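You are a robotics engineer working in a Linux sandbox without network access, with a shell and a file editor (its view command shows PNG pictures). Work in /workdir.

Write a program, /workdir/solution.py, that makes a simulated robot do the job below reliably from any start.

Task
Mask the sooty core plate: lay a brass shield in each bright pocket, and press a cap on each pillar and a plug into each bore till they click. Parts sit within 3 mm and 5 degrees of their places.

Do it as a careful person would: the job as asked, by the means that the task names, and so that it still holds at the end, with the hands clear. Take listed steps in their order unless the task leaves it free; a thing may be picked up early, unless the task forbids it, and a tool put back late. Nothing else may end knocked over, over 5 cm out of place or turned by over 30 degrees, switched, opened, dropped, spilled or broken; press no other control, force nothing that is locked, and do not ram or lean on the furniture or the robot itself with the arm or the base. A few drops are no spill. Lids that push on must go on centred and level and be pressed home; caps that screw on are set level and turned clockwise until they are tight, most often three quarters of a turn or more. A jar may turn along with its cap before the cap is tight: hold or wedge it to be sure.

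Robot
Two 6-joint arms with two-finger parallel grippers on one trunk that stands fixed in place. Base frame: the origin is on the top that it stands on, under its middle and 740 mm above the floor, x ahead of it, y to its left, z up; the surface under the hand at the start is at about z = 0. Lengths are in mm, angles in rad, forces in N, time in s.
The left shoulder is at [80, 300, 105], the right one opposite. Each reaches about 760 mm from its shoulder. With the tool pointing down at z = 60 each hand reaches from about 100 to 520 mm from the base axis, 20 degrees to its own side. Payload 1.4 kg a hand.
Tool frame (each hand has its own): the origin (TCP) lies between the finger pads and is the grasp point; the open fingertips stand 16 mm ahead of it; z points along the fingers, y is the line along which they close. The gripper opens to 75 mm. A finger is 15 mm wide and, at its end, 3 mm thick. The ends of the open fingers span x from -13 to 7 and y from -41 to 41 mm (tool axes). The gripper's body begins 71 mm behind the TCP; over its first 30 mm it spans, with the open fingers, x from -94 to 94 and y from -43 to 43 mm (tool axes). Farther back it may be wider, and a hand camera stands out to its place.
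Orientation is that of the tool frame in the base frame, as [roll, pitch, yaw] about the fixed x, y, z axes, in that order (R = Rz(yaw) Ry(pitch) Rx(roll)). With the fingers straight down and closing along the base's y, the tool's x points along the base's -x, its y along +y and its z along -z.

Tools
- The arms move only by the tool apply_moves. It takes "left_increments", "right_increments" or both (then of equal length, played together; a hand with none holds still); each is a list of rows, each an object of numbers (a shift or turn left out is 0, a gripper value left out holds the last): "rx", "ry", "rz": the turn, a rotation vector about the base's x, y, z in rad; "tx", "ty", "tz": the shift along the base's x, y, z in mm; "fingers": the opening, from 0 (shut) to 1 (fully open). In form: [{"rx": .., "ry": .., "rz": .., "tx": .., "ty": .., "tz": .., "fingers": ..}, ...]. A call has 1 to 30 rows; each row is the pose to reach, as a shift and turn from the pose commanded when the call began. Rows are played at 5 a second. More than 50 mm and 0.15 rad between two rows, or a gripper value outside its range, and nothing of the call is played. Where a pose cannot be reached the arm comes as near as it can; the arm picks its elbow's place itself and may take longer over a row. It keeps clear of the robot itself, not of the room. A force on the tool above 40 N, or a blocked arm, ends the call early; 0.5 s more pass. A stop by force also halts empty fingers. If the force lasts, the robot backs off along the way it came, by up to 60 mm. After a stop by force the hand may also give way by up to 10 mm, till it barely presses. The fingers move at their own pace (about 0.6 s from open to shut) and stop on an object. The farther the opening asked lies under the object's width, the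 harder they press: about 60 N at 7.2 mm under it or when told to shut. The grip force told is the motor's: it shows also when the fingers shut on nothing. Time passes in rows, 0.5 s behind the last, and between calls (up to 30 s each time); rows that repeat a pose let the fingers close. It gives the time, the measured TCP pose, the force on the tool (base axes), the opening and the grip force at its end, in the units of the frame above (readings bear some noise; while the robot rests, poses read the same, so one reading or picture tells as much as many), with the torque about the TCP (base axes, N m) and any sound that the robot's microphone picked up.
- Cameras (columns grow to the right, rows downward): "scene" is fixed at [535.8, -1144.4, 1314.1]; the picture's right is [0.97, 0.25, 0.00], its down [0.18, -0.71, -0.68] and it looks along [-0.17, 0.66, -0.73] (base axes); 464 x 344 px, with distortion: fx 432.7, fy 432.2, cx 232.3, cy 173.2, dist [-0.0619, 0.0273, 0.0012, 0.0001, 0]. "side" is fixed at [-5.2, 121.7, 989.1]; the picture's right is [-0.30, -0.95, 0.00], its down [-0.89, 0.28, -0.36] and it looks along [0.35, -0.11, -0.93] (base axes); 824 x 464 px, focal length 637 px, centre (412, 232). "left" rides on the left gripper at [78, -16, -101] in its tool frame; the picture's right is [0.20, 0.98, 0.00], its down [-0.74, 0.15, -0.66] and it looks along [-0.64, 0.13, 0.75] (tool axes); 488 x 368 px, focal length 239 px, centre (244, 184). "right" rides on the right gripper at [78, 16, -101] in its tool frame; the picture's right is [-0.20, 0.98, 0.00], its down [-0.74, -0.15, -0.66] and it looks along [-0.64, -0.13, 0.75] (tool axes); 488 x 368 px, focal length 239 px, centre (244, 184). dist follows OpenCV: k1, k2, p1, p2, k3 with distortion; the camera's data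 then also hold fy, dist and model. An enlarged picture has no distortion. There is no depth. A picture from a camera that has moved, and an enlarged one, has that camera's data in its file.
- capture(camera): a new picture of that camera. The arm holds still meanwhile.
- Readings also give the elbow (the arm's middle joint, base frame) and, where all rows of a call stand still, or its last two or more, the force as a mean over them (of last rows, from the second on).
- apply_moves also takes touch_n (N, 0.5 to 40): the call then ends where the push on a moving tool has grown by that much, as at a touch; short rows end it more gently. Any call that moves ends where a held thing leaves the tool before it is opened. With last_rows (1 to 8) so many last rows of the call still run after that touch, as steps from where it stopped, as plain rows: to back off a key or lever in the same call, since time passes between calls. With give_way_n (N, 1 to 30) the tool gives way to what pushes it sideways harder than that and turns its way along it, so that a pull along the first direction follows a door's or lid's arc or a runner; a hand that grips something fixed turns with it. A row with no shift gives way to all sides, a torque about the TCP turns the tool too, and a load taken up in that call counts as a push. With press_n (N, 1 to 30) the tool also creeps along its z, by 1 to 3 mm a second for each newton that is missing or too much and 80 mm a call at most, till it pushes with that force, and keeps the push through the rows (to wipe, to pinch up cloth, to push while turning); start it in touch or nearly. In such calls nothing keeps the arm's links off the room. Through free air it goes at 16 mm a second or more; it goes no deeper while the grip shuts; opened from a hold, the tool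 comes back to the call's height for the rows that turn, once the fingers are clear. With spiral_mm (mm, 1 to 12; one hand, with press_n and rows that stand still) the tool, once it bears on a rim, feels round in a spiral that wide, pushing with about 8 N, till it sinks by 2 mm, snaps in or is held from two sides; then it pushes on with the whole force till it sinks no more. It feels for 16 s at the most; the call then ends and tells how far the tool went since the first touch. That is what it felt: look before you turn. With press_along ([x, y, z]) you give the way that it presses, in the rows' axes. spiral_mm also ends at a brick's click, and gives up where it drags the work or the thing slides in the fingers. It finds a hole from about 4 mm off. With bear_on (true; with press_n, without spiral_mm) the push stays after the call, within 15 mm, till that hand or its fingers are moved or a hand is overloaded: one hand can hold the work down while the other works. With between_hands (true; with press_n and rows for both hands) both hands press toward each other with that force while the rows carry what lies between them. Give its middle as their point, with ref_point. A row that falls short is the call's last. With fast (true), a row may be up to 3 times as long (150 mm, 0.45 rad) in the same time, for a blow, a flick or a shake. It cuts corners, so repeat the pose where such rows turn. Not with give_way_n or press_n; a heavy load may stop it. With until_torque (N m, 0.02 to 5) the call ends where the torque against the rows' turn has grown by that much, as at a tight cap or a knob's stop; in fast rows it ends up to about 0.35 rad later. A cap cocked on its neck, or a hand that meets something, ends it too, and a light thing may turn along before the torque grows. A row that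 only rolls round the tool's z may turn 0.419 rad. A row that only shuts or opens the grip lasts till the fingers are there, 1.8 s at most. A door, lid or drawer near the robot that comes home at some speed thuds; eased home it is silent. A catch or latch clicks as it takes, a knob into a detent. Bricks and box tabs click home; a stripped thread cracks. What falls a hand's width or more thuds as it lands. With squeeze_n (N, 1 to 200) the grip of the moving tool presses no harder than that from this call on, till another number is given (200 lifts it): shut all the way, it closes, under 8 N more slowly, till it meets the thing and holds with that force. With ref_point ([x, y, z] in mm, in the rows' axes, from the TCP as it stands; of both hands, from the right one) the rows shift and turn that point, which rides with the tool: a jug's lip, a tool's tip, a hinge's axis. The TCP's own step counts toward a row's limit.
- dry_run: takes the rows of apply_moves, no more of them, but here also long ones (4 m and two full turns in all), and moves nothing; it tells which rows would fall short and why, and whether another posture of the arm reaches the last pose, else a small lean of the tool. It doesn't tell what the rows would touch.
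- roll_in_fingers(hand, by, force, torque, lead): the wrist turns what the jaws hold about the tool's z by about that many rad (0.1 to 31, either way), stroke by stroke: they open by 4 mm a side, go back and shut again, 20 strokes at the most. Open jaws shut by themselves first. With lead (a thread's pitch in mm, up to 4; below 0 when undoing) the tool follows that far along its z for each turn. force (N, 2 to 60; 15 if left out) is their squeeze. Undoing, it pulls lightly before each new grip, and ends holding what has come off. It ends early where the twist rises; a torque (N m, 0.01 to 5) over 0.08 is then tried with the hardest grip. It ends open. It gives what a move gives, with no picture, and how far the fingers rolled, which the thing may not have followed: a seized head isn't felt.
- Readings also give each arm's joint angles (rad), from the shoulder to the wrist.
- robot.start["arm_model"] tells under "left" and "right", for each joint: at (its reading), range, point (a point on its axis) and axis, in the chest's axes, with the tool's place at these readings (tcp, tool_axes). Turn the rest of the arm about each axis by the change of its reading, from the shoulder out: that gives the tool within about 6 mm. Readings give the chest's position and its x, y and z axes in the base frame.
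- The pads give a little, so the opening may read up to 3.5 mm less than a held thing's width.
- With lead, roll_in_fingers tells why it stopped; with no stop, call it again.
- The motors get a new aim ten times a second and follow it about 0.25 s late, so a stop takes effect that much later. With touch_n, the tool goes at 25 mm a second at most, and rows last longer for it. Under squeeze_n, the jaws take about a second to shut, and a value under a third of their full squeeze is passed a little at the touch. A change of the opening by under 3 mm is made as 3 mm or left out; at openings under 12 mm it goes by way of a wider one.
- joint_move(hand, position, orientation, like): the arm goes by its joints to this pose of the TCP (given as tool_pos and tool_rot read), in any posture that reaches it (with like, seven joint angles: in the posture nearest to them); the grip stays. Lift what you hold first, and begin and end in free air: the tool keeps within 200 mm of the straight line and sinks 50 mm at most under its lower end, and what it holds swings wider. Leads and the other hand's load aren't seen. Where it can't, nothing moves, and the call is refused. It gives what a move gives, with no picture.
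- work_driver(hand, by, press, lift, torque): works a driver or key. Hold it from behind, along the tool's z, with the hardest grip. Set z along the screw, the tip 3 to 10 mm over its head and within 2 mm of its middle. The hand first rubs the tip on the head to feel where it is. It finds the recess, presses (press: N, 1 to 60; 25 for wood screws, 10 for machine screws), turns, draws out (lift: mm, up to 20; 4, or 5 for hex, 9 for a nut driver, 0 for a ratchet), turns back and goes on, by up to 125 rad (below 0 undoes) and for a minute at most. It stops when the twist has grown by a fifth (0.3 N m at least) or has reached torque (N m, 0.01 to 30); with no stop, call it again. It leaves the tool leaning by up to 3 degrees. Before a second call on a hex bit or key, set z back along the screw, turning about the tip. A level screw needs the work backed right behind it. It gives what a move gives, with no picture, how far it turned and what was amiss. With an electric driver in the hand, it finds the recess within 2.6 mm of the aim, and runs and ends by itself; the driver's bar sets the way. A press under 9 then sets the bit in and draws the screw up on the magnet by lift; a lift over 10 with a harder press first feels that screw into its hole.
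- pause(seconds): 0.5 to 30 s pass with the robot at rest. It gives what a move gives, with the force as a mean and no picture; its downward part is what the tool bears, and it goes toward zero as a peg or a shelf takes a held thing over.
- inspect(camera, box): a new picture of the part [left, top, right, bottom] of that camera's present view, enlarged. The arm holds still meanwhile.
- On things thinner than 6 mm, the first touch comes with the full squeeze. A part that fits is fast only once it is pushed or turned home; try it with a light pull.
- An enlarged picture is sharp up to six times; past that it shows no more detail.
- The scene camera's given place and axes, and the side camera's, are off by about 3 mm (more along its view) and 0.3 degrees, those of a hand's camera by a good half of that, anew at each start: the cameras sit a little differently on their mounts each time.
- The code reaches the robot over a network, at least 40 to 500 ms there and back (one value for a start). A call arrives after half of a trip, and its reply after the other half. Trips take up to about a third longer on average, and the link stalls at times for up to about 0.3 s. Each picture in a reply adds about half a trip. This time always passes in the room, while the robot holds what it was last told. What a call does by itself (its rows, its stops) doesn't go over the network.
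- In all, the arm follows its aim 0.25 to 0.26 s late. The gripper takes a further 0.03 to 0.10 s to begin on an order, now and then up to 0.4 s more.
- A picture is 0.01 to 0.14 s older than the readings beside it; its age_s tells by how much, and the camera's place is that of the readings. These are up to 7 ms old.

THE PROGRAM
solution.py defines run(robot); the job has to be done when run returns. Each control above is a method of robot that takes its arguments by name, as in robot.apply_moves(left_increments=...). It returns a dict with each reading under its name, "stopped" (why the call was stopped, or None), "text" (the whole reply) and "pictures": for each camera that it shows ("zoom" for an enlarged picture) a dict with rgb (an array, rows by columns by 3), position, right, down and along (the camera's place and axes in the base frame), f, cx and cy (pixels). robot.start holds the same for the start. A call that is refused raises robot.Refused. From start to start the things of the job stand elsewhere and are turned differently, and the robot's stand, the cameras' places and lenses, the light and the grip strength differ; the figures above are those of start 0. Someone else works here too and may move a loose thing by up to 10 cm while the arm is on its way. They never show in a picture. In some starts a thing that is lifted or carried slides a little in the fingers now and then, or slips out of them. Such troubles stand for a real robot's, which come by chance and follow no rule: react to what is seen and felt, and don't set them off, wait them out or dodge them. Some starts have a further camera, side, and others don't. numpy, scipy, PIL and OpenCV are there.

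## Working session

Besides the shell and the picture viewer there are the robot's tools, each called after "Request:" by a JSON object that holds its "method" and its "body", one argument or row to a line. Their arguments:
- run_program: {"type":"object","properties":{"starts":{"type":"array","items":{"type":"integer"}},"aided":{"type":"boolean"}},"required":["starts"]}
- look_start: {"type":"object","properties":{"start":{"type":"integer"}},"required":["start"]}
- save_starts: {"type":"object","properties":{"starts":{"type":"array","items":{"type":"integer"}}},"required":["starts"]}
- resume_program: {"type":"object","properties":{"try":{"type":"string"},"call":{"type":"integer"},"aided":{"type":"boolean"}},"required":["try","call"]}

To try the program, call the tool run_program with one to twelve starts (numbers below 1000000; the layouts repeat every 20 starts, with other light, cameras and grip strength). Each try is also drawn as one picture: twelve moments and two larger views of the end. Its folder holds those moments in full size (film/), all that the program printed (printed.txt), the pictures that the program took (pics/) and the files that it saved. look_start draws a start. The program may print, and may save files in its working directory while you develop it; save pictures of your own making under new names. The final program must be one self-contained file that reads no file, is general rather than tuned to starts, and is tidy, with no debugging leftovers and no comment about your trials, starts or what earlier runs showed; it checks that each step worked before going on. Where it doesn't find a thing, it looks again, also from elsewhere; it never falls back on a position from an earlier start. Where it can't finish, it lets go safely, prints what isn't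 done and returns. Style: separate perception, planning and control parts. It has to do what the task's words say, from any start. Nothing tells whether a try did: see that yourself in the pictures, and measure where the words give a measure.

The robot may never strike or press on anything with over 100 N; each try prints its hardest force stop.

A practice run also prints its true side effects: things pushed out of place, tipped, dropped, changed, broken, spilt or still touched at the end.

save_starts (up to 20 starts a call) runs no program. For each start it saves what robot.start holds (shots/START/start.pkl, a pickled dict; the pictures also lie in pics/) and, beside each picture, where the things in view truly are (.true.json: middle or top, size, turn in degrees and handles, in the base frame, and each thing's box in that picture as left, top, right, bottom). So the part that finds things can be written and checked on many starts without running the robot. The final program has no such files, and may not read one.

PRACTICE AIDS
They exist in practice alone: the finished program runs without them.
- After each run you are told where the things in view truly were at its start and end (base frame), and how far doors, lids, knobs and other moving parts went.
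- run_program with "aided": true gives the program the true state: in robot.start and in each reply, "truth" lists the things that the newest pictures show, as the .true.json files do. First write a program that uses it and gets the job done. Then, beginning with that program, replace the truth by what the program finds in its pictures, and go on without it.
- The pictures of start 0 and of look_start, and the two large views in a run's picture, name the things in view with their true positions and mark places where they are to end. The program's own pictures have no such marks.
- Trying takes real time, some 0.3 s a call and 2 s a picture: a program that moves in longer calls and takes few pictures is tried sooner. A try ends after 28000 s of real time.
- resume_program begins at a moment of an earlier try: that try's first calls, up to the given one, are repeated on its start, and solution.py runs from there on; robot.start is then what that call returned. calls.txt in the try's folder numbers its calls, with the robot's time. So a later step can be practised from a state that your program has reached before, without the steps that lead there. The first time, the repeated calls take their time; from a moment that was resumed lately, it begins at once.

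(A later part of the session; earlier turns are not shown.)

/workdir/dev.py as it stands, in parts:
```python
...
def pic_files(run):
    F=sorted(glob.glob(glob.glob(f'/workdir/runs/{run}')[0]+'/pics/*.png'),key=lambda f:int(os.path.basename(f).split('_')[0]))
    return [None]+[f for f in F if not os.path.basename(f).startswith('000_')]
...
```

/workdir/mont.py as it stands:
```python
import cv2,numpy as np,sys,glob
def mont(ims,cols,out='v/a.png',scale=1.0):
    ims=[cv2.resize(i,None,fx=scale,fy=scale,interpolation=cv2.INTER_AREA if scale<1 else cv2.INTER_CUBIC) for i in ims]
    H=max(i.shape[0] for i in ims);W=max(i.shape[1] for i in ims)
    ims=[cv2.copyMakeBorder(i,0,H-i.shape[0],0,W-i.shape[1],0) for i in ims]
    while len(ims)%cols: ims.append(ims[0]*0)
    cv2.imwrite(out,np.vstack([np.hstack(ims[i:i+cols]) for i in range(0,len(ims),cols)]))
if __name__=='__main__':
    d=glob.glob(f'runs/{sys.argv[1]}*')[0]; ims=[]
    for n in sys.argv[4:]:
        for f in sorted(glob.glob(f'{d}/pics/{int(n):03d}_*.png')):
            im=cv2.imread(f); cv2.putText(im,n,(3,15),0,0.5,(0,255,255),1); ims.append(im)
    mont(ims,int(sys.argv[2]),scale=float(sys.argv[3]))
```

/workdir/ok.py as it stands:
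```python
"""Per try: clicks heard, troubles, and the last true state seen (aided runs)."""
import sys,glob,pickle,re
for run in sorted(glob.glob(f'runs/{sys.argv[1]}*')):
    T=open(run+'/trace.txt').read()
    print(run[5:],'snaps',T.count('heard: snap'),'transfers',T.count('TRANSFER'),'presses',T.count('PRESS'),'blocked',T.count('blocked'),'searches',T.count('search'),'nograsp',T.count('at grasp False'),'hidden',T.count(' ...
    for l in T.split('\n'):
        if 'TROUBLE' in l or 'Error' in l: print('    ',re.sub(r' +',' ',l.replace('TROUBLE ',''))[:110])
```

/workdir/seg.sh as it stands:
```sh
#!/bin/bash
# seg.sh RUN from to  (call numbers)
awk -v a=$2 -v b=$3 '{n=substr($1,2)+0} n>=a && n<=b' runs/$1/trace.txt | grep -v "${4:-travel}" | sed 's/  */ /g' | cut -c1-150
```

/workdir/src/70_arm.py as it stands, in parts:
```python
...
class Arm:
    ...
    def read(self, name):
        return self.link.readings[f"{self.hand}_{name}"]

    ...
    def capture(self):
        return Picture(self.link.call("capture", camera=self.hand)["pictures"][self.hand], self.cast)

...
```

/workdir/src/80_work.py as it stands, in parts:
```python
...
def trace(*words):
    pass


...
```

Request:
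{"method": "run_program", "body": {
  "starts": [40,57],
  "aided": true
}}

```text
start 40: the program ran to its end; ended at 912 s after 582 calls; force stops 0; side effects: none; picture: runs/020_start40/film.png
truly, at the start (base frame, mm): oblong shield middle [420.0, -321.0, 25.0], turned 122.0 degrees; round shield middle [277.0, 240.0, 25.0], turned -65.0 degrees; pillar cap middle [433.0, 209.0, 24.0], turned -169.0 degrees; pillar cap middle [496.0, 55.0, 24.0], turned -74.0 degrees; pillar cap middle [397.0, 282.0, 24.0], turned 2.0 degrees; wide pillar cap middle [352.0, 123.0, 29.0], turned -102.0 degrees; large bore plug middle [281.0, -165.0, 27.0], turned -93.0 degrees; large bore plug middle [286.0, 137.0, 27.0], turned -38.0 degrees; small bore plug middle [332.0, -162.0, 22.0], turned 89.0 degrees; small bore plug middle [361.0, -303.0, 22.0], turned 136.0 degrees; blue t-shirt middle [343.0, -521.0, 46.0], its own corners (two of the hem, then the upper outer ends) [[386.0, -423.0, 2.0], [367.0, -455.0, 2.0], [303.0, -424.0, 31.0], [317.0, -425.0, 4.0]], the middle of its top edge [322.0, -580.0, 79.0], 12% lying open; sooty core plate middle [372.0, -20.0, 39.0], turned -90.0 degrees; blue kit board middle [372.0, -20.0, 11.0], turned -90.0 degrees
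truly, at the end (base frame, mm): oblong shield middle [372.0, 8.0, 42.0], turned -90.0 degrees; round shield middle [372.0, -48.0, 42.0], turned 120.0 degrees; pillar cap middle [324.0, -100.0, 54.0], turned 147.0 degrees; pillar cap middle [324.0, 60.0, 54.0], turned 50.0 degrees; pillar cap middle [420.0, 60.0, 54.0], turned 65.0 degrees; wide pillar cap middle [420.0, -100.0, 54.0], turned -165.0 degrees; large bore plug middle [372.0, -100.0, 37.0], turned -62.0 degrees; large bore plug middle [372.0, 60.0, 37.0], turned 160.0 degrees; small bore plug middle [322.0, -20.0, 37.0], turned 164.0 degrees; small bore plug middle [422.0, -20.0, 37.0], turned -86.0 degrees; blue t-shirt middle [343.0, -521.0, 46.0], its own corners (two of the hem, then the upper outer ends) [[386.0, -423.0, 2.0], [367.0, -455.0, 2.0], [303.0, -424.0, 31.0], [317.0, -425.0, 4.0]], the middle of its top edge [322.0, -580.0, 79.0], 12% lying open; folded blue t-shirt middle [381.0, -799.0, 29.0], turned -89.0 degrees; folded blue t-shirt middle [398.0, -794.0, 9.0], turned -91.0 degrees
Setback: the large plug is not where it was
All ten parts are seated.
cpu 56

start 57: the program ran to its end; ended at 1039 s after 567 calls; force stops 0; side effects: none; picture: runs/020_start57/film.png
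truly, at the start (base frame, mm): oblong shield middle [339.0, -324.0, 25.0], turned -72.0 degrees; round shield middle [436.0, 276.0, 25.0], turned 11.0 degrees; pillar cap middle [224.0, 195.0, 24.0], turned -84.0 degrees; pillar cap middle [468.0, -105.0, 17.0], turned 22.0 degrees; pillar cap middle [432.0, 186.0, 24.0], turned -48.0 degrees; wide pillar cap middle [358.0, 158.0, 29.0], turned -76.0 degrees; large bore plug middle [215.0, -137.0, 27.0], turned -103.0 degrees; large bore plug middle [332.0, 253.0, 27.0], turned 156.0 degrees; small bore plug middle [447.0, 48.0, 22.0], turned 122.0 degrees; small bore plug middle [225.0, -277.0, 22.0], turned -42.0 degrees; blue t-shirt middle [293.0, -521.0, 46.0], its own corners (two of the hem, then the upper outer ends) [[336.0, -423.0, 2.0], [317.0, -455.0, 2.0], [253.0, -424.0, 31.0], [267.0, -425.0, 4.0]], the middle of its top edge [272.0, -580.0, 79.0], 12% lying open; sooty core plate middle [322.0, -20.0, 39.0], turned -90.0 degrees; blue kit board middle [322.0, -20.0, 11.0], turned -90.0 degrees
truly, at the end (base frame, mm): oblong shield middle [322.0, 8.0, 42.0], turned -90.0 degrees; round shield middle [322.0, -48.0, 42.0], turned 0.0 degrees; pillar cap middle [274.0, 60.0, 54.0], turned 103.0 degrees; pillar cap middle [274.0, -100.0, 54.0], turned -100.0 degrees; pillar cap middle [370.0, 60.0, 54.0], turned -10.0 degrees; wide pillar cap middle [370.0, -100.0, 54.0], turned -107.0 degrees; large bore plug middle [25.0, -52.0, 13.0], turned -43.0 degrees; large bore plug middle [322.0, 60.0, 37.0], turned 135.0 degrees; small bore plug middle [372.0, -20.0, 37.0], turned 153.0 degrees; small bore plug middle [272.0, -20.0, 37.0], turned -60.0 degrees; blue t-shirt middle [293.0, -521.0,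 46.0], its own corners (two of the hem, then the upper outer ends) [[336.0, -423.0, 2.0], [317.0, -455.0, 2.0], [253.0, -424.0, 31.0], [267.0, -425.0, 4.0]], the middle of its top edge [272.0, -580.0, 79.0], 12% lying open; folded blue t-shirt middle [331.0, -799.0, 29.0], turned -89.0 degrees; folded blue t-shirt middle [348.0, -794.0, 9.0], turned -91.0 degrees
Setback: apply_moves stopped in row 6 (right hand): the held thing left the tool; the commanded pose is now the measured one
Setback: no hand gets at the large plug
Setback: no hand gets at the large plug
Setback: no hand gets at the large plug
Setback: no hand gets at the large plug
Setback: no hand gets at the large plug
Setback: no hand gets at the large plug
Setback: no hand gets at the large plug
Setback: no hand gets at the large plug
Setback: no hand gets at the large plug
Not done: 1 x large plug
cpu 68
```

```bash
cd /workdir && cp final_v1.py solution.py; cat dev.py | head -60; ls runs/019_start40/pics | wc -l; ls runs/019_start40/pics | sed -n '1,12p'; awk '{printf "%s:%s:%s ", $1,$2,substr($4,1,3)} END{print ""}' runs/019_start40/calls.txt | fold -w 220 | sed -n '14,34p'
```

```text
import glob,pickle,time,sys
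for _f in sorted(glob.glob('/workdir/src/[0-9]*.py')): exec(compile(open(_f).read(),_f,'exec'))
from mont import mont
np.set_printoptions(precision=3,suppress=True,linewidth=200)
def load(run): return pickle.load(open(glob.glob(f'/workdir/runs/{run}*')[0]+'/log.pkl','rb'))
def toolpose(r,h): return pose(Rotation.from_euler('xyz',r[h+'_tool_rot']).as_matrix(),r[h+'_tool_pos'])
def draw(pic,camera,edges,s=1,match=True,im=None):
    if im is None: im=cv2.resize(pic.rgb[...,::-1].astype(np.uint8),None,fx=s,fy=s,interpolation=cv2.INTER_CUBIC)
    e,n,m,c=match_edges(pic,camera,edges,3)
    for uv,mm,cc in zip(pic.project(camera,e.points),m,c):
        col=(0,255,0) if abs(mm)<1 and cc>.3 else (0,0,255)
        cv2.circle(im,tuple((((uv+.5)*s-.5)*16).round().astype(int).tolist()),10,col,-1,cv2.LINE_AA,4)
    return im
import os
def pic_files(run):
    F=sorted(glob.glob(glob.glob(f'/workdir/runs/{run}')[0]+'/pics/*.png'),key=lambda f:int(os.path.basename(f).split('_')[0]))
    return [None]+[f for f in F if not os.path.basename(f).startswith('000_')]
def fits_of(run):
    F=pic_files(run); out=pickle.load(open(glob.glob(f'/workdir/runs/{run}')[0]+'/fits.pkl','rb'))
    for d in out: d['file']=F[d['pic']]
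    return out
def view_of(d):
    c=d['camera']; p=Picture(dict(rgb=cv2.imread(d['file'])[...,::-1],f=d['f'],cx=d['centre'][0]+.5,cy=d['centre'][1]+.5,right=c[:3,0],down=c[:3,1],along=c[:3,2],position=c[:3,3]),d['cast'])
    return View(p,c,[Convex(a,b) for a,b in d['screens']])
KIND={k.name:k for k in KINDS}
546
000_left.json
000_left.png
000_right.json
000_right.png
000_scene.json
000_scene.png
000_side.json
000_side.png
003_left.json
003_left.png
004_zoom.json
004_zoom.png
4:cap 218:331.9:ins 219:332.6:ins 220:334.8:app 221:335.9:app 222:337.4:app 223:339.9:app 224:342.2:app 225:344.1:app 226:346.0:app 227:346.4:cap 228:347.0:ins 229:347.8:ins 230:355.5:app 231:355.9:cap 232:356.6:ins 233:
358.7:app 234:360.5:app 235:361.6:app 236:362.9:app 237:364.8:app 238:365.2:cap 239:365.9:ins 240:373.3:app 241:376.1:app 242:376.5:cap 243:377.1:ins 244:377.7:ins 245:379.6:app 246:380.8:app 247:382.0:app 248:383.1:app 
249:384.2:app 250:384.6:cap 251:385.2:ins 252:385.9:ins 253:387.3:app 254:389.0:app 255:390.3:app 256:391.7:app 257:393.7:app 258:394.1:cap 259:394.8:ins 260:399.3:app 261:399.7:cap 262:400.3:ins 263:401.0:ins 264:402.9:
app 265:404.5:app 266:406.5:app 267:408.4:app 268:410.3:app 269:412.2:app 270:414.0:app 271:415.7:app 272:418.0:app 273:419.8:app 274:420.2:cap 275:420.7:ins 276:421.4:ins 277:423.0:app 278:424.6:app 279:425.1:cap 280:43
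2.5:app 281:433.7:app 282:434.1:cap 283:434.6:ins 284:435.3:ins 285:437.4:app 286:439.0:app 287:441.0:app 288:442.9:app 289:444.8:app 290:446.7:app 291:448.6:app 292:450.3:app 293:452.6:app 294:454.3:app 295:454.6:cap 29
6:455.2:ins 297:455.9:ins 298:457.6:app 299:459.2:app 300:459.6:cap 301:465.6:app 302:466.0:cap 303:466.6:ins 304:467.3:ins 305:469.4:app 306:471.1:app 307:472.4:app 308:474.5:app 309:476.4:app 310:478.4:app 311:480.1:ap
p 312:481.8:app 313:483.5:app 314:485.6:app 315:486.9:app 316:488.6:app 317:489.0:cap 318:489.6:ins 319:490.3:ins 320:491.8:app 321:493.6:app 322:494.0:cap 323:497.6:app 324:498.0:cap 325:498.5:ins 326:499.2:ins 327:501.
2:app 328:502.7:app 329:504.5:app 330:506.4:app 331:508.3:app 332:509.9:app 333:511.7:app 334:513.3:app 335:515.4:app 336:517.3:app 337:517.7:cap 338:518.4:ins 339:519.0:ins 340:520.7:app 341:522.5:app 342:522.9:cap 343:
527.7:app 344:532.3:app 345:532.6:cap 346:533.2:ins 347:533.9:ins 348:535.9:app 349:537.4:app 350:540.3:app 351:542.6:app 352:544.9:app 353:547.0:app 354:549.1:app 355:550.8:app 356:551.9:joi 357:553.2:app 358:555.1:app 
359:555.5:cap 360:556.1:ins 361:556.7:ins 362:558.3:app 363:560.1:app 364:560.5:cap 365:567.9:app 366:570.0:app 367:570.5:cap 368:571.0:ins 369:571.7:ins 370:573.8:app 371:575.7:app 372:576.8:app 373:577.8:app 374:578.9:
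app 375:580.7:app 376:583.4:app 377:585.8:app 378:588.1:app 379:590.2:app 380:592.3:app 381:594.3:app 382:595.5:joi 383:596.8:app 384:598.1:app 385:600.0:app 386:600.4:cap 387:601.0:ins 388:601.7:ins 389:603.3:app 390:60
5.0:app 391:605.3:cap 392:609.2:app 393:609.5:cap 394:616.5:app 395:617.6:joi 396:620.5:app 397:621.0:cap 398:624.5:app 399:631.4:app 400:632.5:app 401:632.9:cap 402:636.1:app 403:636.6:cap 404:644.1:app 405:645.1:app 40
6:647.9:app 407:648.3:cap 408:651.6:app 409:655.6:app 410:656.0:cap 411:656.7:ins 412:661.2:app 413:667.4:app 414:667.9:cap 415:668.4:ins 416:669.1:ins 417:671.3:app 418:672.5:app 419:673.5:app 420:674.6:app 421:676.1:ap
p 422:678.0:app 423:679.9:app 424:681.8:app 425:683.5:app 426:685.2:app 427:687.0:app 428:689.1:app 429:691.0:app 430:691.4:cap 431:691.9:ins 432:692.6:ins 433:694.2:app 434:695.9:app 435:696.4:cap 436:702.4:app 437:702.
8:cap 438:703.3:ins 439:704.0:ins 440:706.0:app 441:707.5:app 442:709.6:app 443:711.5:app 444:713.5:app 445:715.2:app 446:717.1:app 447:718.8:app 448:721.0:app 449:722.8:app 450:723.3:cap 451:723.9:ins 452:724.5:ins 453:
726.1:app 454:727.8:app 455:728.2:cap 456:732.4:app 457:737.4:app 458:737.7:cap 459:738.3:ins 460:739.0:ins 461:741.0:app 462:742.0:app 463:743.8:app 464:745.1:app 465:747.4:app 466:749.5:app 467:751.6:app 468:753.5:app 
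469:755.3:app 470:757.5:app 471:758.5:joi 472:759.8:app 473:761.1:app 474:762.7:app 475:763.1:cap 476:763.7:ins 477:764.4:ins 478:765.9:app 479:767.7:app 480:768.1:cap 481:773.6:app 482:774.7:joi 483:778.8:app 484:779.1:
cap 485:779.7:ins 486:780.4:ins 487:782.4:app 488:783.5:app 489:785.0:app 490:787.0:app 491:788.9:app 492:790.6:app 493:792.4:app 494:794.1:app 495:795.8:app 496:797.9:app 497:799.8:app 498:800.3:cap 499:801.0:ins 500:80
1.7:ins 501:803.3:app 502:805.0:app 503:805.4:cap 504:811.0:app 505:818.0:app 506:819.7:app 507:820.1:cap 508:820.8:ins 509:823.0:app 510:824.7:app 511:825.8:app 512:827.1:app 513:829.0:app 514:829.3:cap 515:830.0:ins 51
6:837.5:app 517:840.5:app 518:840.8:cap 519:841.4:ins 520:842.2:ins 521:844.2:app 522:845.5:app 523:845.8:cap 524:846.5:ins 525:847.2:ins 526:848.6:app 527:850.2:app 528:852.1:app 529:853.5:app 530:854.9:app 531:856.4:ap
p 532:858.4:app 533:858.8:cap 534:859.5:ins 535:861.5:app 536:861.9:cap 537:862.4:ins 538:863.1:ins 539:865.5:app 540:866.6:app 541:868.3:app 542:869.3:app 543:870.7:app 544:872.8:app 545:874.7:app 546:876.6:app 547:878.
```

```bash
cd /workdir && python ok.py 020; grep -n "PRESS\|press\|held\|snap" runs/020_start40/trace.txt | sed 's/  */ /g' | cut -c1-140 | head -90
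```

```text
020_start40 snaps 8 transfers 14 presses 8 blocked 2 searches 0 nograsp 0 hidden 0
     [338 p155 t522] the large plug is not where it was
020_start57 snaps 7 transfers 13 presses 7 blocked 0 searches 3 nograsp 0 hidden 0
     [357 p158 t630] apply_moves stopped in row 6 (right hand): the held thing left the tool; the commanded pose is
     [371 p165 t656] no hand gets at the large plug
     [377 p168 t665] no hand gets at the large plug
     [524 p223 t959] no hand gets at the large plug
     [530 p226 t968] no hand gets at the large plug
     [537 p229 t986] no hand gets at the large plug
     [543 p232 t995] no hand gets at the large plug
     [549 p235 t1005] no hand gets at the large plug
     [555 p238 t1014] no hand gets at the large plug
     [561 p241 t1023] no hand gets at the large plug
122:[132 p66 t208] PRESS wide cap right 0.67 0.00 -0.00
128:[140 p69 t222] press 9.00 [-0.71 -1.33 32.4 ] [ 2.3 0.9 11.7]
129:[141 p69 t225] reply None heard: snap
130:[141 p69 t225] press 15.00 [-1.95 -1.37 30.42] [ 2.1 1.3 17.2]
135:[146 p72 t228] pressed [0.01 0.02 0.24]
163:[174 p84 t273] PRESS cap left 0.96 0.00 -10.00
169:[182 p87 t293] press 9.00 [-2.92 -1.07 32.3 ] [-0.3 -0.1 8.7]
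170:[183 p87 t296] reply None heard: snap
171:[183 p87 t296] press 15.00 [-3.97 -0.72 30.19] [-1.2 1.6 15.5]
176:[188 p90 t300] pressed [0.16 0.15 0.22]
203:[215 p102 t343] PRESS cap left 0.59 0.00 -0.00
209:[226 p105 t360] press 9.00 [ 0.98 2.15 32.58] [1.2 0.1 9.9]
210:[227 p105 t362] reply None heard: snap
211:[227 p105 t362] press 15.00 [ 0.59 2.08 30.86] [ 0.1 0.6 14.8]
216:[232 p108 t366] pressed [-0.14 -0. 0.11]
263:[277 p128 t433] PRESS cap right 0.59 0.00 -0.00
270:[285 p131 t450] press 9.00 [-1.82 0.03 32.59] [ 1.3 0.7 11.5]
271:[286 p131 t452] reply None heard: snap
272:[286 p131 t452] press 15.00 [-2.02 0.13 31.1 ] [ 0.2 -0.6 15.2]
277:[291 p134 t455] pressed [-0.16 -0.06 -0.04]
300:[311 p144 t484] press 7.00 [ 0.05 -0.53 7.34] [0.7 0. 5.8]
305:[317 p146 t491] PRESS large plug right 0.49 39.00 -0.00
311:[324 p149 t500] held [-0.49 -0.27 1.15] 25.50 60.30
312:[325 p149 t502] press 9.00 [-0.56 -0.21 34.9 ] [-0.4 -0.8 8.1]
313:[326 p149 t504] press 15.00 [-0.45 0.05 31.99] [ 3. 1.5 16.5]
314:[327 p149 t506] reply None heard: snap
315:[327 p149 t506] press 21.00 [-0.35 0.33 26.9 ] [ 1.5 0.4 19.9]
320:[333 p152 t511] pressed [-0.25 -0.05 -0.58]
357:[372 p169 t576] press 7.00 [1.25 1.69 7.6 ] [-0.4 -0.6 8.7]
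385:[402 p182 t618] press 7.00 [-0.94 2.78 4.06] [-0.4 -0.1 6.7]
390:[408 p184 t625] PRESS large plug left 0.49 39.00 -0.00
396:[417 p187 t643] held [ 0.18 1.02 -1.01] 25.50 60.00
397:[418 p187 t646] press 9.00 [-0.5 -0.18 31.28] [ 0.6 -1.3 9.2]
398:[419 p187 t648] press 15.00 [-0.39 -0.27 29.68] [-1.2 -0.2 14.8]
399:[420 p187 t649] press 21.00 [-0.68 -0.55 27.3 ] [ 0.3 -0.8 19.7]
400:[421 p187 t651] reply None heard: snap
401:[421 p187 t651] press 26.00 [-2.67 -1.13 21.57] [ 0.9 -0.5 25. ]
406:[427 p190 t656] pressed [-0.11 0.31 -0.24]
430:[450 p200 t704] press 7.00 [-0.48 0.59 2.67] [ 0.4 -1.1 7.2]
435:[456 p202 t710] PRESS small plug left 0.47 32.00 -0.00
442:[468 p205 t738] held [0.16 0.85 0.1 ] 18.50 59.90
443:[469 p205 t740] press 9.00 [-1.39 0.25 31.83] [ 1.8 -1.9 11. ]
444:[470 p205 t742] reply None heard: snap
445:[470 p205 t742] press 15.00 [-2.86 0.89 26.32] [-0.8 -0.1 12.9]
450:[476 p208 t747] pressed [-1.94 -0.65 -0.23]
508:[564 p234 t878] PRESS small plug right 0.62 32.00 -5.00
514:[571 p237 t893] held [-0.31 -0.89 -0.97] 18.50 59.90
515:[572 p237 t896] press 9.00 [-1.08 -2.1 31.43] [-1.6 -2. 7.6]
516:[573 p237 t898] reply None heard: snap
517:[573 p237 t898] press 15.00 [-1.78 -2.75 26.16] [ 0.6 1.3 13.8]
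522:[579 p240 t903] pressed [ 0.1 -0.34 0.61]
```

```bash
cd /workdir && python - <<'EOF'
import cv2,glob,os
from mont import mont
ims=[]
for n in (239,243,244,250,252,258,259,261,263,274,275,276):
    f=glob.glob(f'runs/019_start40/pics/{n:03d}_*.png')
    im=cv2.resize(cv2.imread(f[0]),(488,368),interpolation=cv2.INTER_AREA); cv2.putText(im,os.path.basename(f[0]),(4,16),0,.6,(0,255,255),2); ims.append(im)
mont(ims,3)
EOF
```

```text
Traceback (most recent call last):
  File "<stdin>", line 6, in <module>
IndexError: list index out of range
```

```bash
cd /workdir && cat > cv.py <<'EOF'
"""cv.py RUN call call ...: montage of the pictures of these calls"""
import cv2,glob,os,sys
from mont import mont
from dev import pic_files
run=sys.argv[1]; F=pic_files(run)
calls=[int(l.split()[0]) for l in open(f'runs/{run}/calls.txt') if l.split()[3] in('capture','inspect')]
def file_of(c): return F[calls.index(c)+1]
if __name__=='__main__':
    ims=[]
    for a in sys.argv[2:]:
        r=[int(x) for x in a.split('-')]
        for c in calls:
            if r[0]<=c<=r[-1]:
                im=cv2.resize(cv2.imread(file_of(c)),(488,368),interpolation=cv2.INTER_AREA); cv2.putText(im,f'{c} {os.path.basename(file_of(c))}',(4,16),0,.6,(0,255,255),2); ims.append(im)
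    print(len(calls),len(F)-1); mont(ims,3)
EOF
python cv.py 019_start40 239 243-244 252 258-263 274-276; ls runs/019_start40/pics | grep png | sed -n '100,125p' | tr '\n' ' '
```

```text
269 269
253_zoom.png 262_left.png 263_zoom.png 264_zoom.png 267_left.png 268_zoom.png 274_left.png 275_zoom.png 279_left.png 280_zoom.png 281_zoom.png 287_left.png 288_zoom.png 289_zoom.png 295_left.png 296_zoom.png 299_left.png 300_zoom.png 301_zoom.png 312_left.png 313_zoom.png 315_zoom.png 318_left.png 321_left.png 322_zoom.png 323_zoom.png 
```

View /workdir/v/a.png

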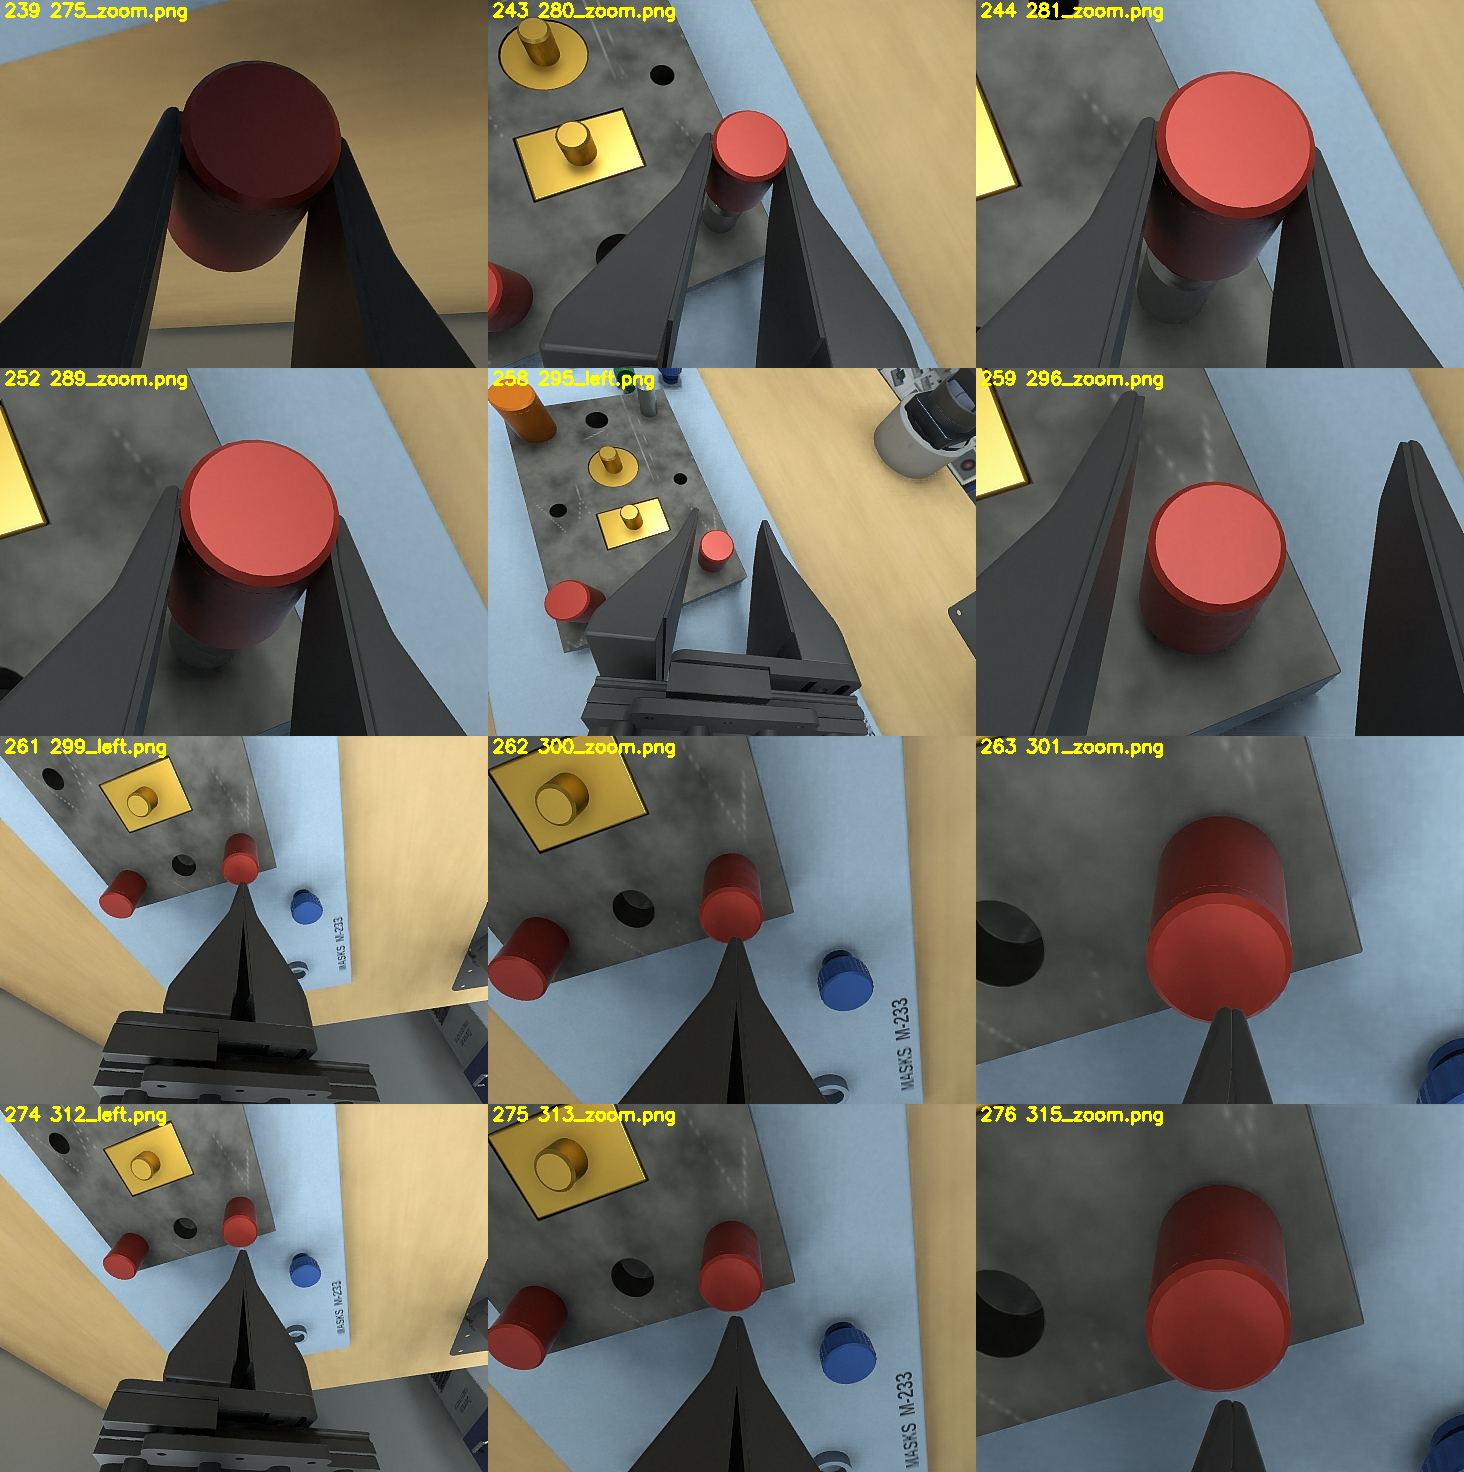

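```bash
cd /workdir && cat > solution.py <<'EOF'
def run(robot):
    s = robot.start
    print('time', s.get('time_s'), 'heard', s.get('heard'), 'stopped', s.get('stopped'), 'force', s.get('left_force'), 'pos', s.get('left_tool_pos'))
    r = robot.capture(camera='left')
    for t in r.get('truth') or []:
        if 'pillar cap' in str(t): print(t)
EOF
sed -n '245,275p' runs/019_start40/calls.txt | tr '\n' ';'
```

```text
245 379.6 s apply_moves;246 380.8 s apply_moves;247 382.0 s apply_moves;248 383.1 s apply_moves;249 384.2 s apply_moves;250 384.6 s capture;251 385.2 s inspect;252 385.9 s inspect;253 387.3 s apply_moves;254 389.0 s apply_moves;255 390.3 s apply_moves;256 391.7 s apply_moves;257 393.7 s apply_moves;258 394.1 s capture;259 394.8 s inspect;260 399.3 s apply_moves;261 399.7 s capture;262 400.3 s inspect;263 401.0 s inspect;264 402.9 s apply_moves;265 404.5 s apply_moves;266 406.5 s apply_moves;267 408.4 s apply_moves;268 410.3 s apply_moves;269 412.2 s apply_moves;270 414.0 s apply_moves;271 415.7 s apply_moves;272 418.0 s apply_moves;273 419.8 s apply_moves;274 420.2 s capture;275 420.7 s inspect;
```

Request:
{"method": "resume_program", "body": {
  "try": "019_start40",
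  "call": 256,
  "aided": true
}}

```text
start 40: the program ran to its end; ended at 393 s after 1 calls; force stops 0; side effects: none; picture: runs/021_start40/film.png
truly, at the start (base frame, mm): oblong shield middle [420.0, -321.0, 25.0], turned 122.0 degrees; round shield middle [277.0, 240.0, 25.0], turned -65.0 degrees; pillar cap middle [433.0, 209.0, 24.0], turned -169.0 degrees; pillar cap middle [496.0, 55.0, 24.0], turned -74.0 degrees; pillar cap middle [397.0, 282.0, 24.0], turned 2.0 degrees; wide pillar cap middle [352.0, 123.0, 29.0], turned -102.0 degrees; large bore plug middle [281.0, -165.0, 27.0], turned -93.0 degrees; large bore plug middle [286.0, 137.0, 27.0], turned -38.0 degrees; small bore plug middle [332.0, -162.0, 22.0], turned 89.0 degrees; small bore plug middle [361.0, -303.0, 22.0], turned 136.0 degrees; blue t-shirt middle [343.0, -521.0, 46.0], its own corners (two of the hem, then the upper outer ends) [[386.0, -423.0, 2.0], [367.0, -455.0, 2.0], [303.0, -424.0, 31.0], [317.0, -425.0, 4.0]], the middle of its top edge [322.0, -580.0, 79.0], 12% lying open; sooty core plate middle [372.0, -20.0, 39.0], turned -90.0 degrees; blue kit board middle [372.0, -20.0, 11.0], turned -90.0 degrees
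truly, at the end (base frame, mm): oblong shield middle [372.0, 8.0, 42.0], turned -91.0 degrees; round shield middle [372.0, -47.0, 42.0], turned 120.0 degrees; pillar cap middle [432.0, 211.0, 24.0], turned 117.0 degrees; pillar cap middle [324.0, 60.0, 55.0], turned 47.0 degrees; pillar cap middle [420.0, 60.0, 54.0], turned 86.0 degrees; wide pillar cap middle [420.0, -100.0, 54.0], turned -165.0 degrees; large bore plug middle [281.0, -165.0, 27.0], turned -93.0 degrees; large bore plug middle [286.0, 137.0, 27.0], turned -38.0 degrees; small bore plug middle [330.0, -162.0, 22.0], turned 178.0 degrees; small bore plug middle [360.0, -305.0, 22.0], turned -135.0 degrees; sooty core plate middle [372.0, -20.0, 39.0], turned -90.0 degrees; blue kit board middle [372.0, -20.0, 11.0], turned -90.0 degrees; blue t-shirt middle [343.0, -521.0, 46.0], its own corners (two of the hem, then the upper outer ends) [[386.0, -423.0, 2.0], [367.0, -455.0, 2.0], [303.0, -424.0, 31.0], [317.0, -425.0, 4.0]], the middle of its top edge [322.0, -580.0, 79.0], 12% lying open; folded blue t-shirt middle [381.0, -799.0, 29.0], turned -89.0 degrees; folded blue t-shirt middle [398.0, -794.0, 9.0], turned -91.0 degrees
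time 391.7 heard None stopped None force [1.2, -0.3, 0.2] pos [325.7, 67.0, 74.6]
{'name': 'pillar cap', 'centre': [432.0, 211.0, 24.0], 'size': [24.0, 24.0, 33.0], 'yaw': 117.0, 'tilt': 90, 'foot_top_z': [10.0, 38.0]}
{'name': 'pillar cap', 'centre': [324.0, 60.0, 55.0], 'size': [24.0, 24.0, 33.0], 'yaw': 47.0, 'tilt': 0, 'foot_top_z': [38.0, 71.0]}
{'name': 'pillar cap', 'centre': [420.0, 60.0, 54.0], 'size': [24.0, 24.0, 33.0], 'yaw': 86.0, 'tilt': 0, 'foot_top_z': [37.0, 70.0]}
{'name': 'wide pillar cap', 'centre': [420.0, -100.0, 54.0], 'size': [30.0, 30.0, 33.0], 'yaw': -165.0, 'tilt': 0, 'foot_top_z': [37.0, 70.0]}
```

Request:
{"method": "resume_program", "body": {
  "try": "019_start40",
  "call": 257,
  "aided": true
}}

```text
start 40: the program ran to its end; ended at 394 s after 1 calls; force stops 0; side effects: none; picture: runs/022_start40/film.png
truly, at the start (base frame, mm): oblong shield middle [420.0, -321.0, 25.0], turned 122.0 degrees; round shield middle [277.0, 240.0, 25.0], turned -65.0 degrees; pillar cap middle [433.0, 209.0, 24.0], turned -169.0 degrees; pillar cap middle [496.0, 55.0, 24.0], turned -74.0 degrees; pillar cap middle [397.0, 282.0, 24.0], turned 2.0 degrees; wide pillar cap middle [352.0, 123.0, 29.0], turned -102.0 degrees; large bore plug middle [281.0, -165.0, 27.0], turned -93.0 degrees; large bore plug middle [286.0, 137.0, 27.0], turned -38.0 degrees; small bore plug middle [332.0, -162.0, 22.0], turned 89.0 degrees; small bore plug middle [361.0, -303.0, 22.0], turned 136.0 degrees; blue t-shirt middle [343.0, -521.0, 46.0], its own corners (two of the hem, then the upper outer ends) [[386.0, -423.0, 2.0], [367.0, -455.0, 2.0], [303.0, -424.0, 31.0], [317.0, -425.0, 4.0]], the middle of its top edge [322.0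, -580.0, 79.0], 12% lying open; sooty core plate middle [372.0, -20.0, 39.0], turned -90.0 degrees; blue kit board middle [372.0, -20.0, 11.0], turned -90.0 degrees
truly, at the end (base frame, mm): oblong shield middle [372.0, 8.0, 42.0], turned -91.0 degrees; round shield middle [372.0, -47.0, 42.0], turned 120.0 degrees; pillar cap middle [432.0, 211.0, 24.0], turned 117.0 degrees; pillar cap middle [324.0, 60.0, 55.0], turned 47.0 degrees; pillar cap middle [420.0, 60.0, 54.0], turned 86.0 degrees; wide pillar cap middle [420.0, -100.0, 54.0], turned -165.0 degrees; large bore plug middle [281.0, -165.0, 27.0], turned -93.0 degrees; large bore plug middle [286.0, 137.0, 27.0], turned -38.0 degrees; small bore plug middle [330.0, -162.0, 22.0], turned 178.0 degrees; small bore plug middle [360.0, -305.0, 22.0], turned -135.0 degrees; sooty core plate middle [372.0, -20.0, 39.0], turned -90.0 degrees; blue kit board middle [372.0, -20.0, 11.0], turned -90.0 degrees; blue t-shirt middle [343.0, -521.0, 46.0], its own corners (two of the hem, then the upper outer ends) [[386.0, -423.0, 2.0], [367.0, -455.0, 2.0], [303.0, -424.0, 31.0], [317.0, -425.0, 4.0]], the middle of its top edge [322.0, -580.0, 79.0], 12% lying open; folded blue t-shirt middle [381.0, -799.0, 29.0], turned -89.0 degrees; folded blue t-shirt middle [398.0, -794.0, 9.0], turned -91.0 degrees
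time 393.7 heard None stopped None force [-0.3, -0.4, -1.1] pos [324.9, 68.6, 109.0]
{'name': 'pillar cap', 'centre': [432.0, 211.0, 24.0], 'size': [24.0, 24.0, 33.0], 'yaw': 117.0, 'tilt': 90, 'foot_top_z': [10.0, 38.0]}
{'name': 'pillar cap', 'centre': [324.0, 60.0, 55.0], 'size': [24.0, 24.0, 33.0], 'yaw': 47.0, 'tilt': 0, 'foot_top_z': [38.0, 71.0]}
{'name': 'pillar cap', 'centre': [420.0, 60.0, 54.0], 'size': [24.0, 24.0, 33.0], 'yaw': 86.0, 'tilt': 0, 'foot_top_z': [37.0, 70.0]}
{'name': 'wide pillar cap', 'centre': [420.0, -100.0, 54.0], 'size': [30.0, 30.0, 33.0], 'yaw': -165.0, 'tilt': 0, 'foot_top_z': [37.0, 70.0]}
```

Request:
{"method": "resume_program", "body": {
  "try": "019_start40",
  "call": 265,
  "aided": true
}}

```text
start 40: the program ran to its end; ended at 405 s after 1 calls; force stops 0; side effects: mk cap1 is still touched; picture: runs/023_start40/film.png
truly, at the start (base frame, mm): oblong shield middle [420.0, -321.0, 25.0], turned 122.0 degrees; round shield middle [277.0, 240.0, 25.0], turned -65.0 degrees; pillar cap middle [433.0, 209.0, 24.0], turned -169.0 degrees; pillar cap middle [496.0, 55.0, 24.0], turned -74.0 degrees; pillar cap middle [397.0, 282.0, 24.0], turned 2.0 degrees; wide pillar cap middle [352.0, 123.0, 29.0], turned -102.0 degrees; large bore plug middle [281.0, -165.0, 27.0], turned -93.0 degrees; large bore plug middle [286.0, 137.0, 27.0], turned -38.0 degrees; small bore plug middle [332.0, -162.0, 22.0], turned 89.0 degrees; small bore plug middle [361.0, -303.0, 22.0], turned 136.0 degrees; blue t-shirt middle [343.0, -521.0, 46.0], its own corners (two of the hem, then the upper outer ends) [[386.0, -423.0, 2.0], [367.0, -455.0, 2.0], [303.0, -424.0, 31.0], [317.0, -425.0, 4.0]], the middle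 of its top edge [322.0, -580.0, 79.0], 12% lying open; sooty core plate middle [372.0, -20.0, 39.0], turned -90.0 degrees; blue kit board middle [372.0, -20.0, 11.0], turned -90.0 degrees
truly, at the end (base frame, mm): oblong shield middle [372.0, 8.0, 42.0], turned -91.0 degrees; round shield middle [372.0, -47.0, 42.0], turned 120.0 degrees; pillar cap middle [432.0, 211.0, 24.0], turned 117.0 degrees; pillar cap middle [324.0, 60.0, 55.0], turned 47.0 degrees; pillar cap middle [420.0, 60.0, 54.0], turned 86.0 degrees; wide pillar cap middle [420.0, -100.0, 54.0], turned -165.0 degrees; large bore plug middle [281.0, -165.0, 27.0], turned -93.0 degrees; large bore plug middle [286.0, 137.0, 27.0], turned -38.0 degrees; small bore plug middle [330.0, -162.0, 22.0], turned 178.0 degrees; small bore plug middle [360.0, -305.0, 22.0], turned -135.0 degrees; sooty core plate middle [372.0, -20.0, 39.0], turned -90.0 degrees; blue kit board middle [372.0, -20.0, 11.0], turned -90.0 degrees; blue t-shirt middle [343.0, -521.0, 46.0], its own corners (two of the hem, then the upper outer ends) [[386.0, -423.0, 2.0], [367.0, -455.0, 2.0], [303.0, -424.0, 31.0], [317.0, -425.0, 4.0]], the middle of its top edge [322.0, -580.0, 79.0], 12% lying open; folded blue t-shirt middle [381.0, -799.0, 29.0], turned -89.0 degrees; folded blue t-shirt middle [398.0, -794.0, 9.0], turned -91.0 degrees
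time 404.5 heard snap stopped None force [-1.8, 0.9, 2.5] pos [327.3, 61.3, 86.1]
{'name': 'pillar cap', 'centre': [432.0, 211.0, 24.0], 'size': [24.0, 24.0, 33.0], 'yaw': 117.0, 'tilt': 90, 'foot_top_z': [10.0, 38.0]}
{'name': 'pillar cap', 'centre': [324.0, 60.0, 55.0], 'size': [24.0, 24.0, 33.0], 'yaw': 47.0, 'tilt': 0, 'foot_top_z': [38.0, 71.0]}
{'name': 'pillar cap', 'centre': [420.0, 60.0, 54.0], 'size': [24.0, 24.0, 33.0], 'yaw': 86.0, 'tilt': 0, 'foot_top_z': [37.0, 70.0]}
{'name': 'wide pillar cap', 'centre': [420.0, -100.0, 54.0], 'size': [30.0, 30.0, 33.0], 'yaw': -165.0, 'tilt': 0, 'foot_top_z': [37.0, 70.0]}
```

```bash
cd /workdir && cat > /tmp/s.py <<'EOF'
import glob,re
for f in sorted(glob.glob('runs/0[12]*/trace.txt')):
    L=open(f).read().split('\n')
    for i,l in enumerate(L):
        if 'heard' in l and 'snap' in l and ' press ' not in L[i+1]: print(f,l[:120],'|',L[i+1][:80])
EOF
python /tmp/s.py; cat runs/0[12]*/trace.txt | grep -o "heard: .*" | sort | uniq -c
```

```text
runs/012_start1/trace.txt [737 p305 t911]   reply stopped in row 3 (right hand): the force on the tool passed its limit at 40 N (the readings are  | [737 p305 t911] TROUBLE the right arm stopped in row 3 (right hand): the force o
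    304 heard: snap
      1 heard: snap / stops so far: 1
      1 heard: snap / stops so far: 1, the hardest at 40 N / stopped in row 3 (right hand): the force on the tool passed its limit at 40 N (the readings are from after the stop); the commanded pose is now the measured one
      8 heard: thud
      1 heard: thud / stopped in row 10 (right hand): the held thing left the tool; the commanded pose is now the measured one
      1 heard: thud / stopped in row 8 (left hand): the held thing left the tool; the commanded pose is now the measured one
```

```bash
cd /workdir && cp final_v1.py solution.py; ./seg.sh 020_start57 335 380 "zzz"; python cv.py 020_start57 349-372
```

```text
[335 p151 t587] press 9.00 [-0.75 -0.7 33.23] [-0.6 0.9 8.2]
[336 p151 t589] press 15.00 [-0.73 -0.58 31.22] [ 1. 0. 15.7]
[337 p151 t591] reply None heard: snap
[337 p151 t591] press 21.00 [-0.45 -0.56 26.01] [ 0.5 -0.2 21. ]
[342 p153 t596] look left 0.91 197.63 [ 0.1 -0.12 0.01]
[343 p154 t596] again large plug [ 0.2 -0.03 -9.29] 1.01
[343 p154 t596] fit 0.59 0.96
[343 p154 t596] settled [-0.11 80.27 21.76] 1.01 0.59
[343 p154 t596] pressed [-0.11 0.27 -0.24]
[343 p154 t596] TRANSFER large plug right 2.10 from [-106.29 -118.05 26.5 ] 0.00 lean -0.00 -0.00 to [ 0. -80. 22.] [ -1. -80. 61.] 
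[344 p154 t604] travel left [-0.03 -2.93 2.73 -1.22 2.28 -3.18]
[346 p154 t613] travel right [-1.82 5.28 -5.84 2.98 0.85 2.95]
[347 p155 t613] look right 0.91 202.01 [ 0.04 -0.65 -0.05]
[348 p156 t613] again large plug [-1.17 1.61 -1.27] 0.65
[348 p156 t613] fit 0.58 0.96
[348 p156 t613] settled [-106.96 -116.91 12. ] 0.00 0.58
[352 p156 t621] at grasp [-0.13 0.44 0.27 0.01 -0. 0. ]
[353 p156 t623] shut 25.60 26.00
[355 p157 t625] look right 0.91 209.45 [-0.11 -0.18 -0. ]
[356 p158 t625] load [ 0.11 -0.2 0.36] [ 0.06 0.8 -0.1 ] gap 25.60
[356 p158 t625] fit 0.80 0.95
[357 p158 t630] reply stopped in row 6 (right hand): the held thing left the tool; the commanded pose is now the measured one stopped in row 6 (right 
[357 p158 t630] TROUBLE apply_moves stopped in row 6 (right hand): the held thing left the tool; the commanded pose is now the measured one
[361 p159 t634] look right 0.93 273.18 [ 0.16 -0.17 0.01]
[361 p159 t634] search
[362 p159 t638] travel right [-0.59 2.1 -1.72 2.35 -1.84 1.72]
[363 p160 t638] look right 0.94 286.75 [-0.24 0.28 -0.06]
[363 p160 t638] search
[364 p160 t642] travel right [ 0.68 2.44 2.42 -0.13 1.64 0.96]
[365 p161 t642] look right 0.98 114.46 [-0.23 0.34 -0.07]
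[365 p161 t642] search
[366 p161 t647] travel right [-2.52 0.13 1.21 -1.26 -1.93 -3.27]
[367 p162 t647] look right 0.86 316.86 [ 0.21 -0.09 0.03]
[368 p163 t647] identify large plug [-297.15 -32.87 14.02] 90.42 True
[368 p163 t647] fit 0.68 0.68
[369 p163 t656] travel right [ 0.2 0.38 2.71 -4.82 0.04 2.31]
[370 p164 t656] look right 0.96 30.84 [ 0.18 -0.05 -0.08]
[371 p165 t656] again large plug [-0.24 1.53 -1.46] 89.36
[371 p165 t656] fit 0.49 0.84
[371 p165 t656] settled [-287.26 -20.72 13.98] 90.00 0.49
[371 p165 t656] TROUBLE no hand gets at the large plug
[374 p166 t661] look right 0.94 63.31 [ 0.26 0.04 -0.05]
[375 p166 t665] travel right [1.35 0.51 0.22 1.76 2.48 4.63]
[376 p167 t665] look right 0.93 34.26 [ 0.49 0.05 -0.06]
[377 p168 t665] again large plug [-0.56 -0.63 -0.05] 89.68
[377 p168 t665] fit 0.59 0.85
[377 p168 t665] settled [-287.82 -21.35 13.96] 90.00 0.59
[377 p168 t665] TROUBLE no hand gets at the large plug
[380 p169 t670] look right 0.94 52.75 [ 0.38 -0.03 -0.12]
[380 p169 t670] TRANSFER small plug left 7.27 from [125.46 67.47 22.47] 90.00 lean 0.00 -0.00 to None [ 85.25 281.77 34.5 ] 
243 243
```

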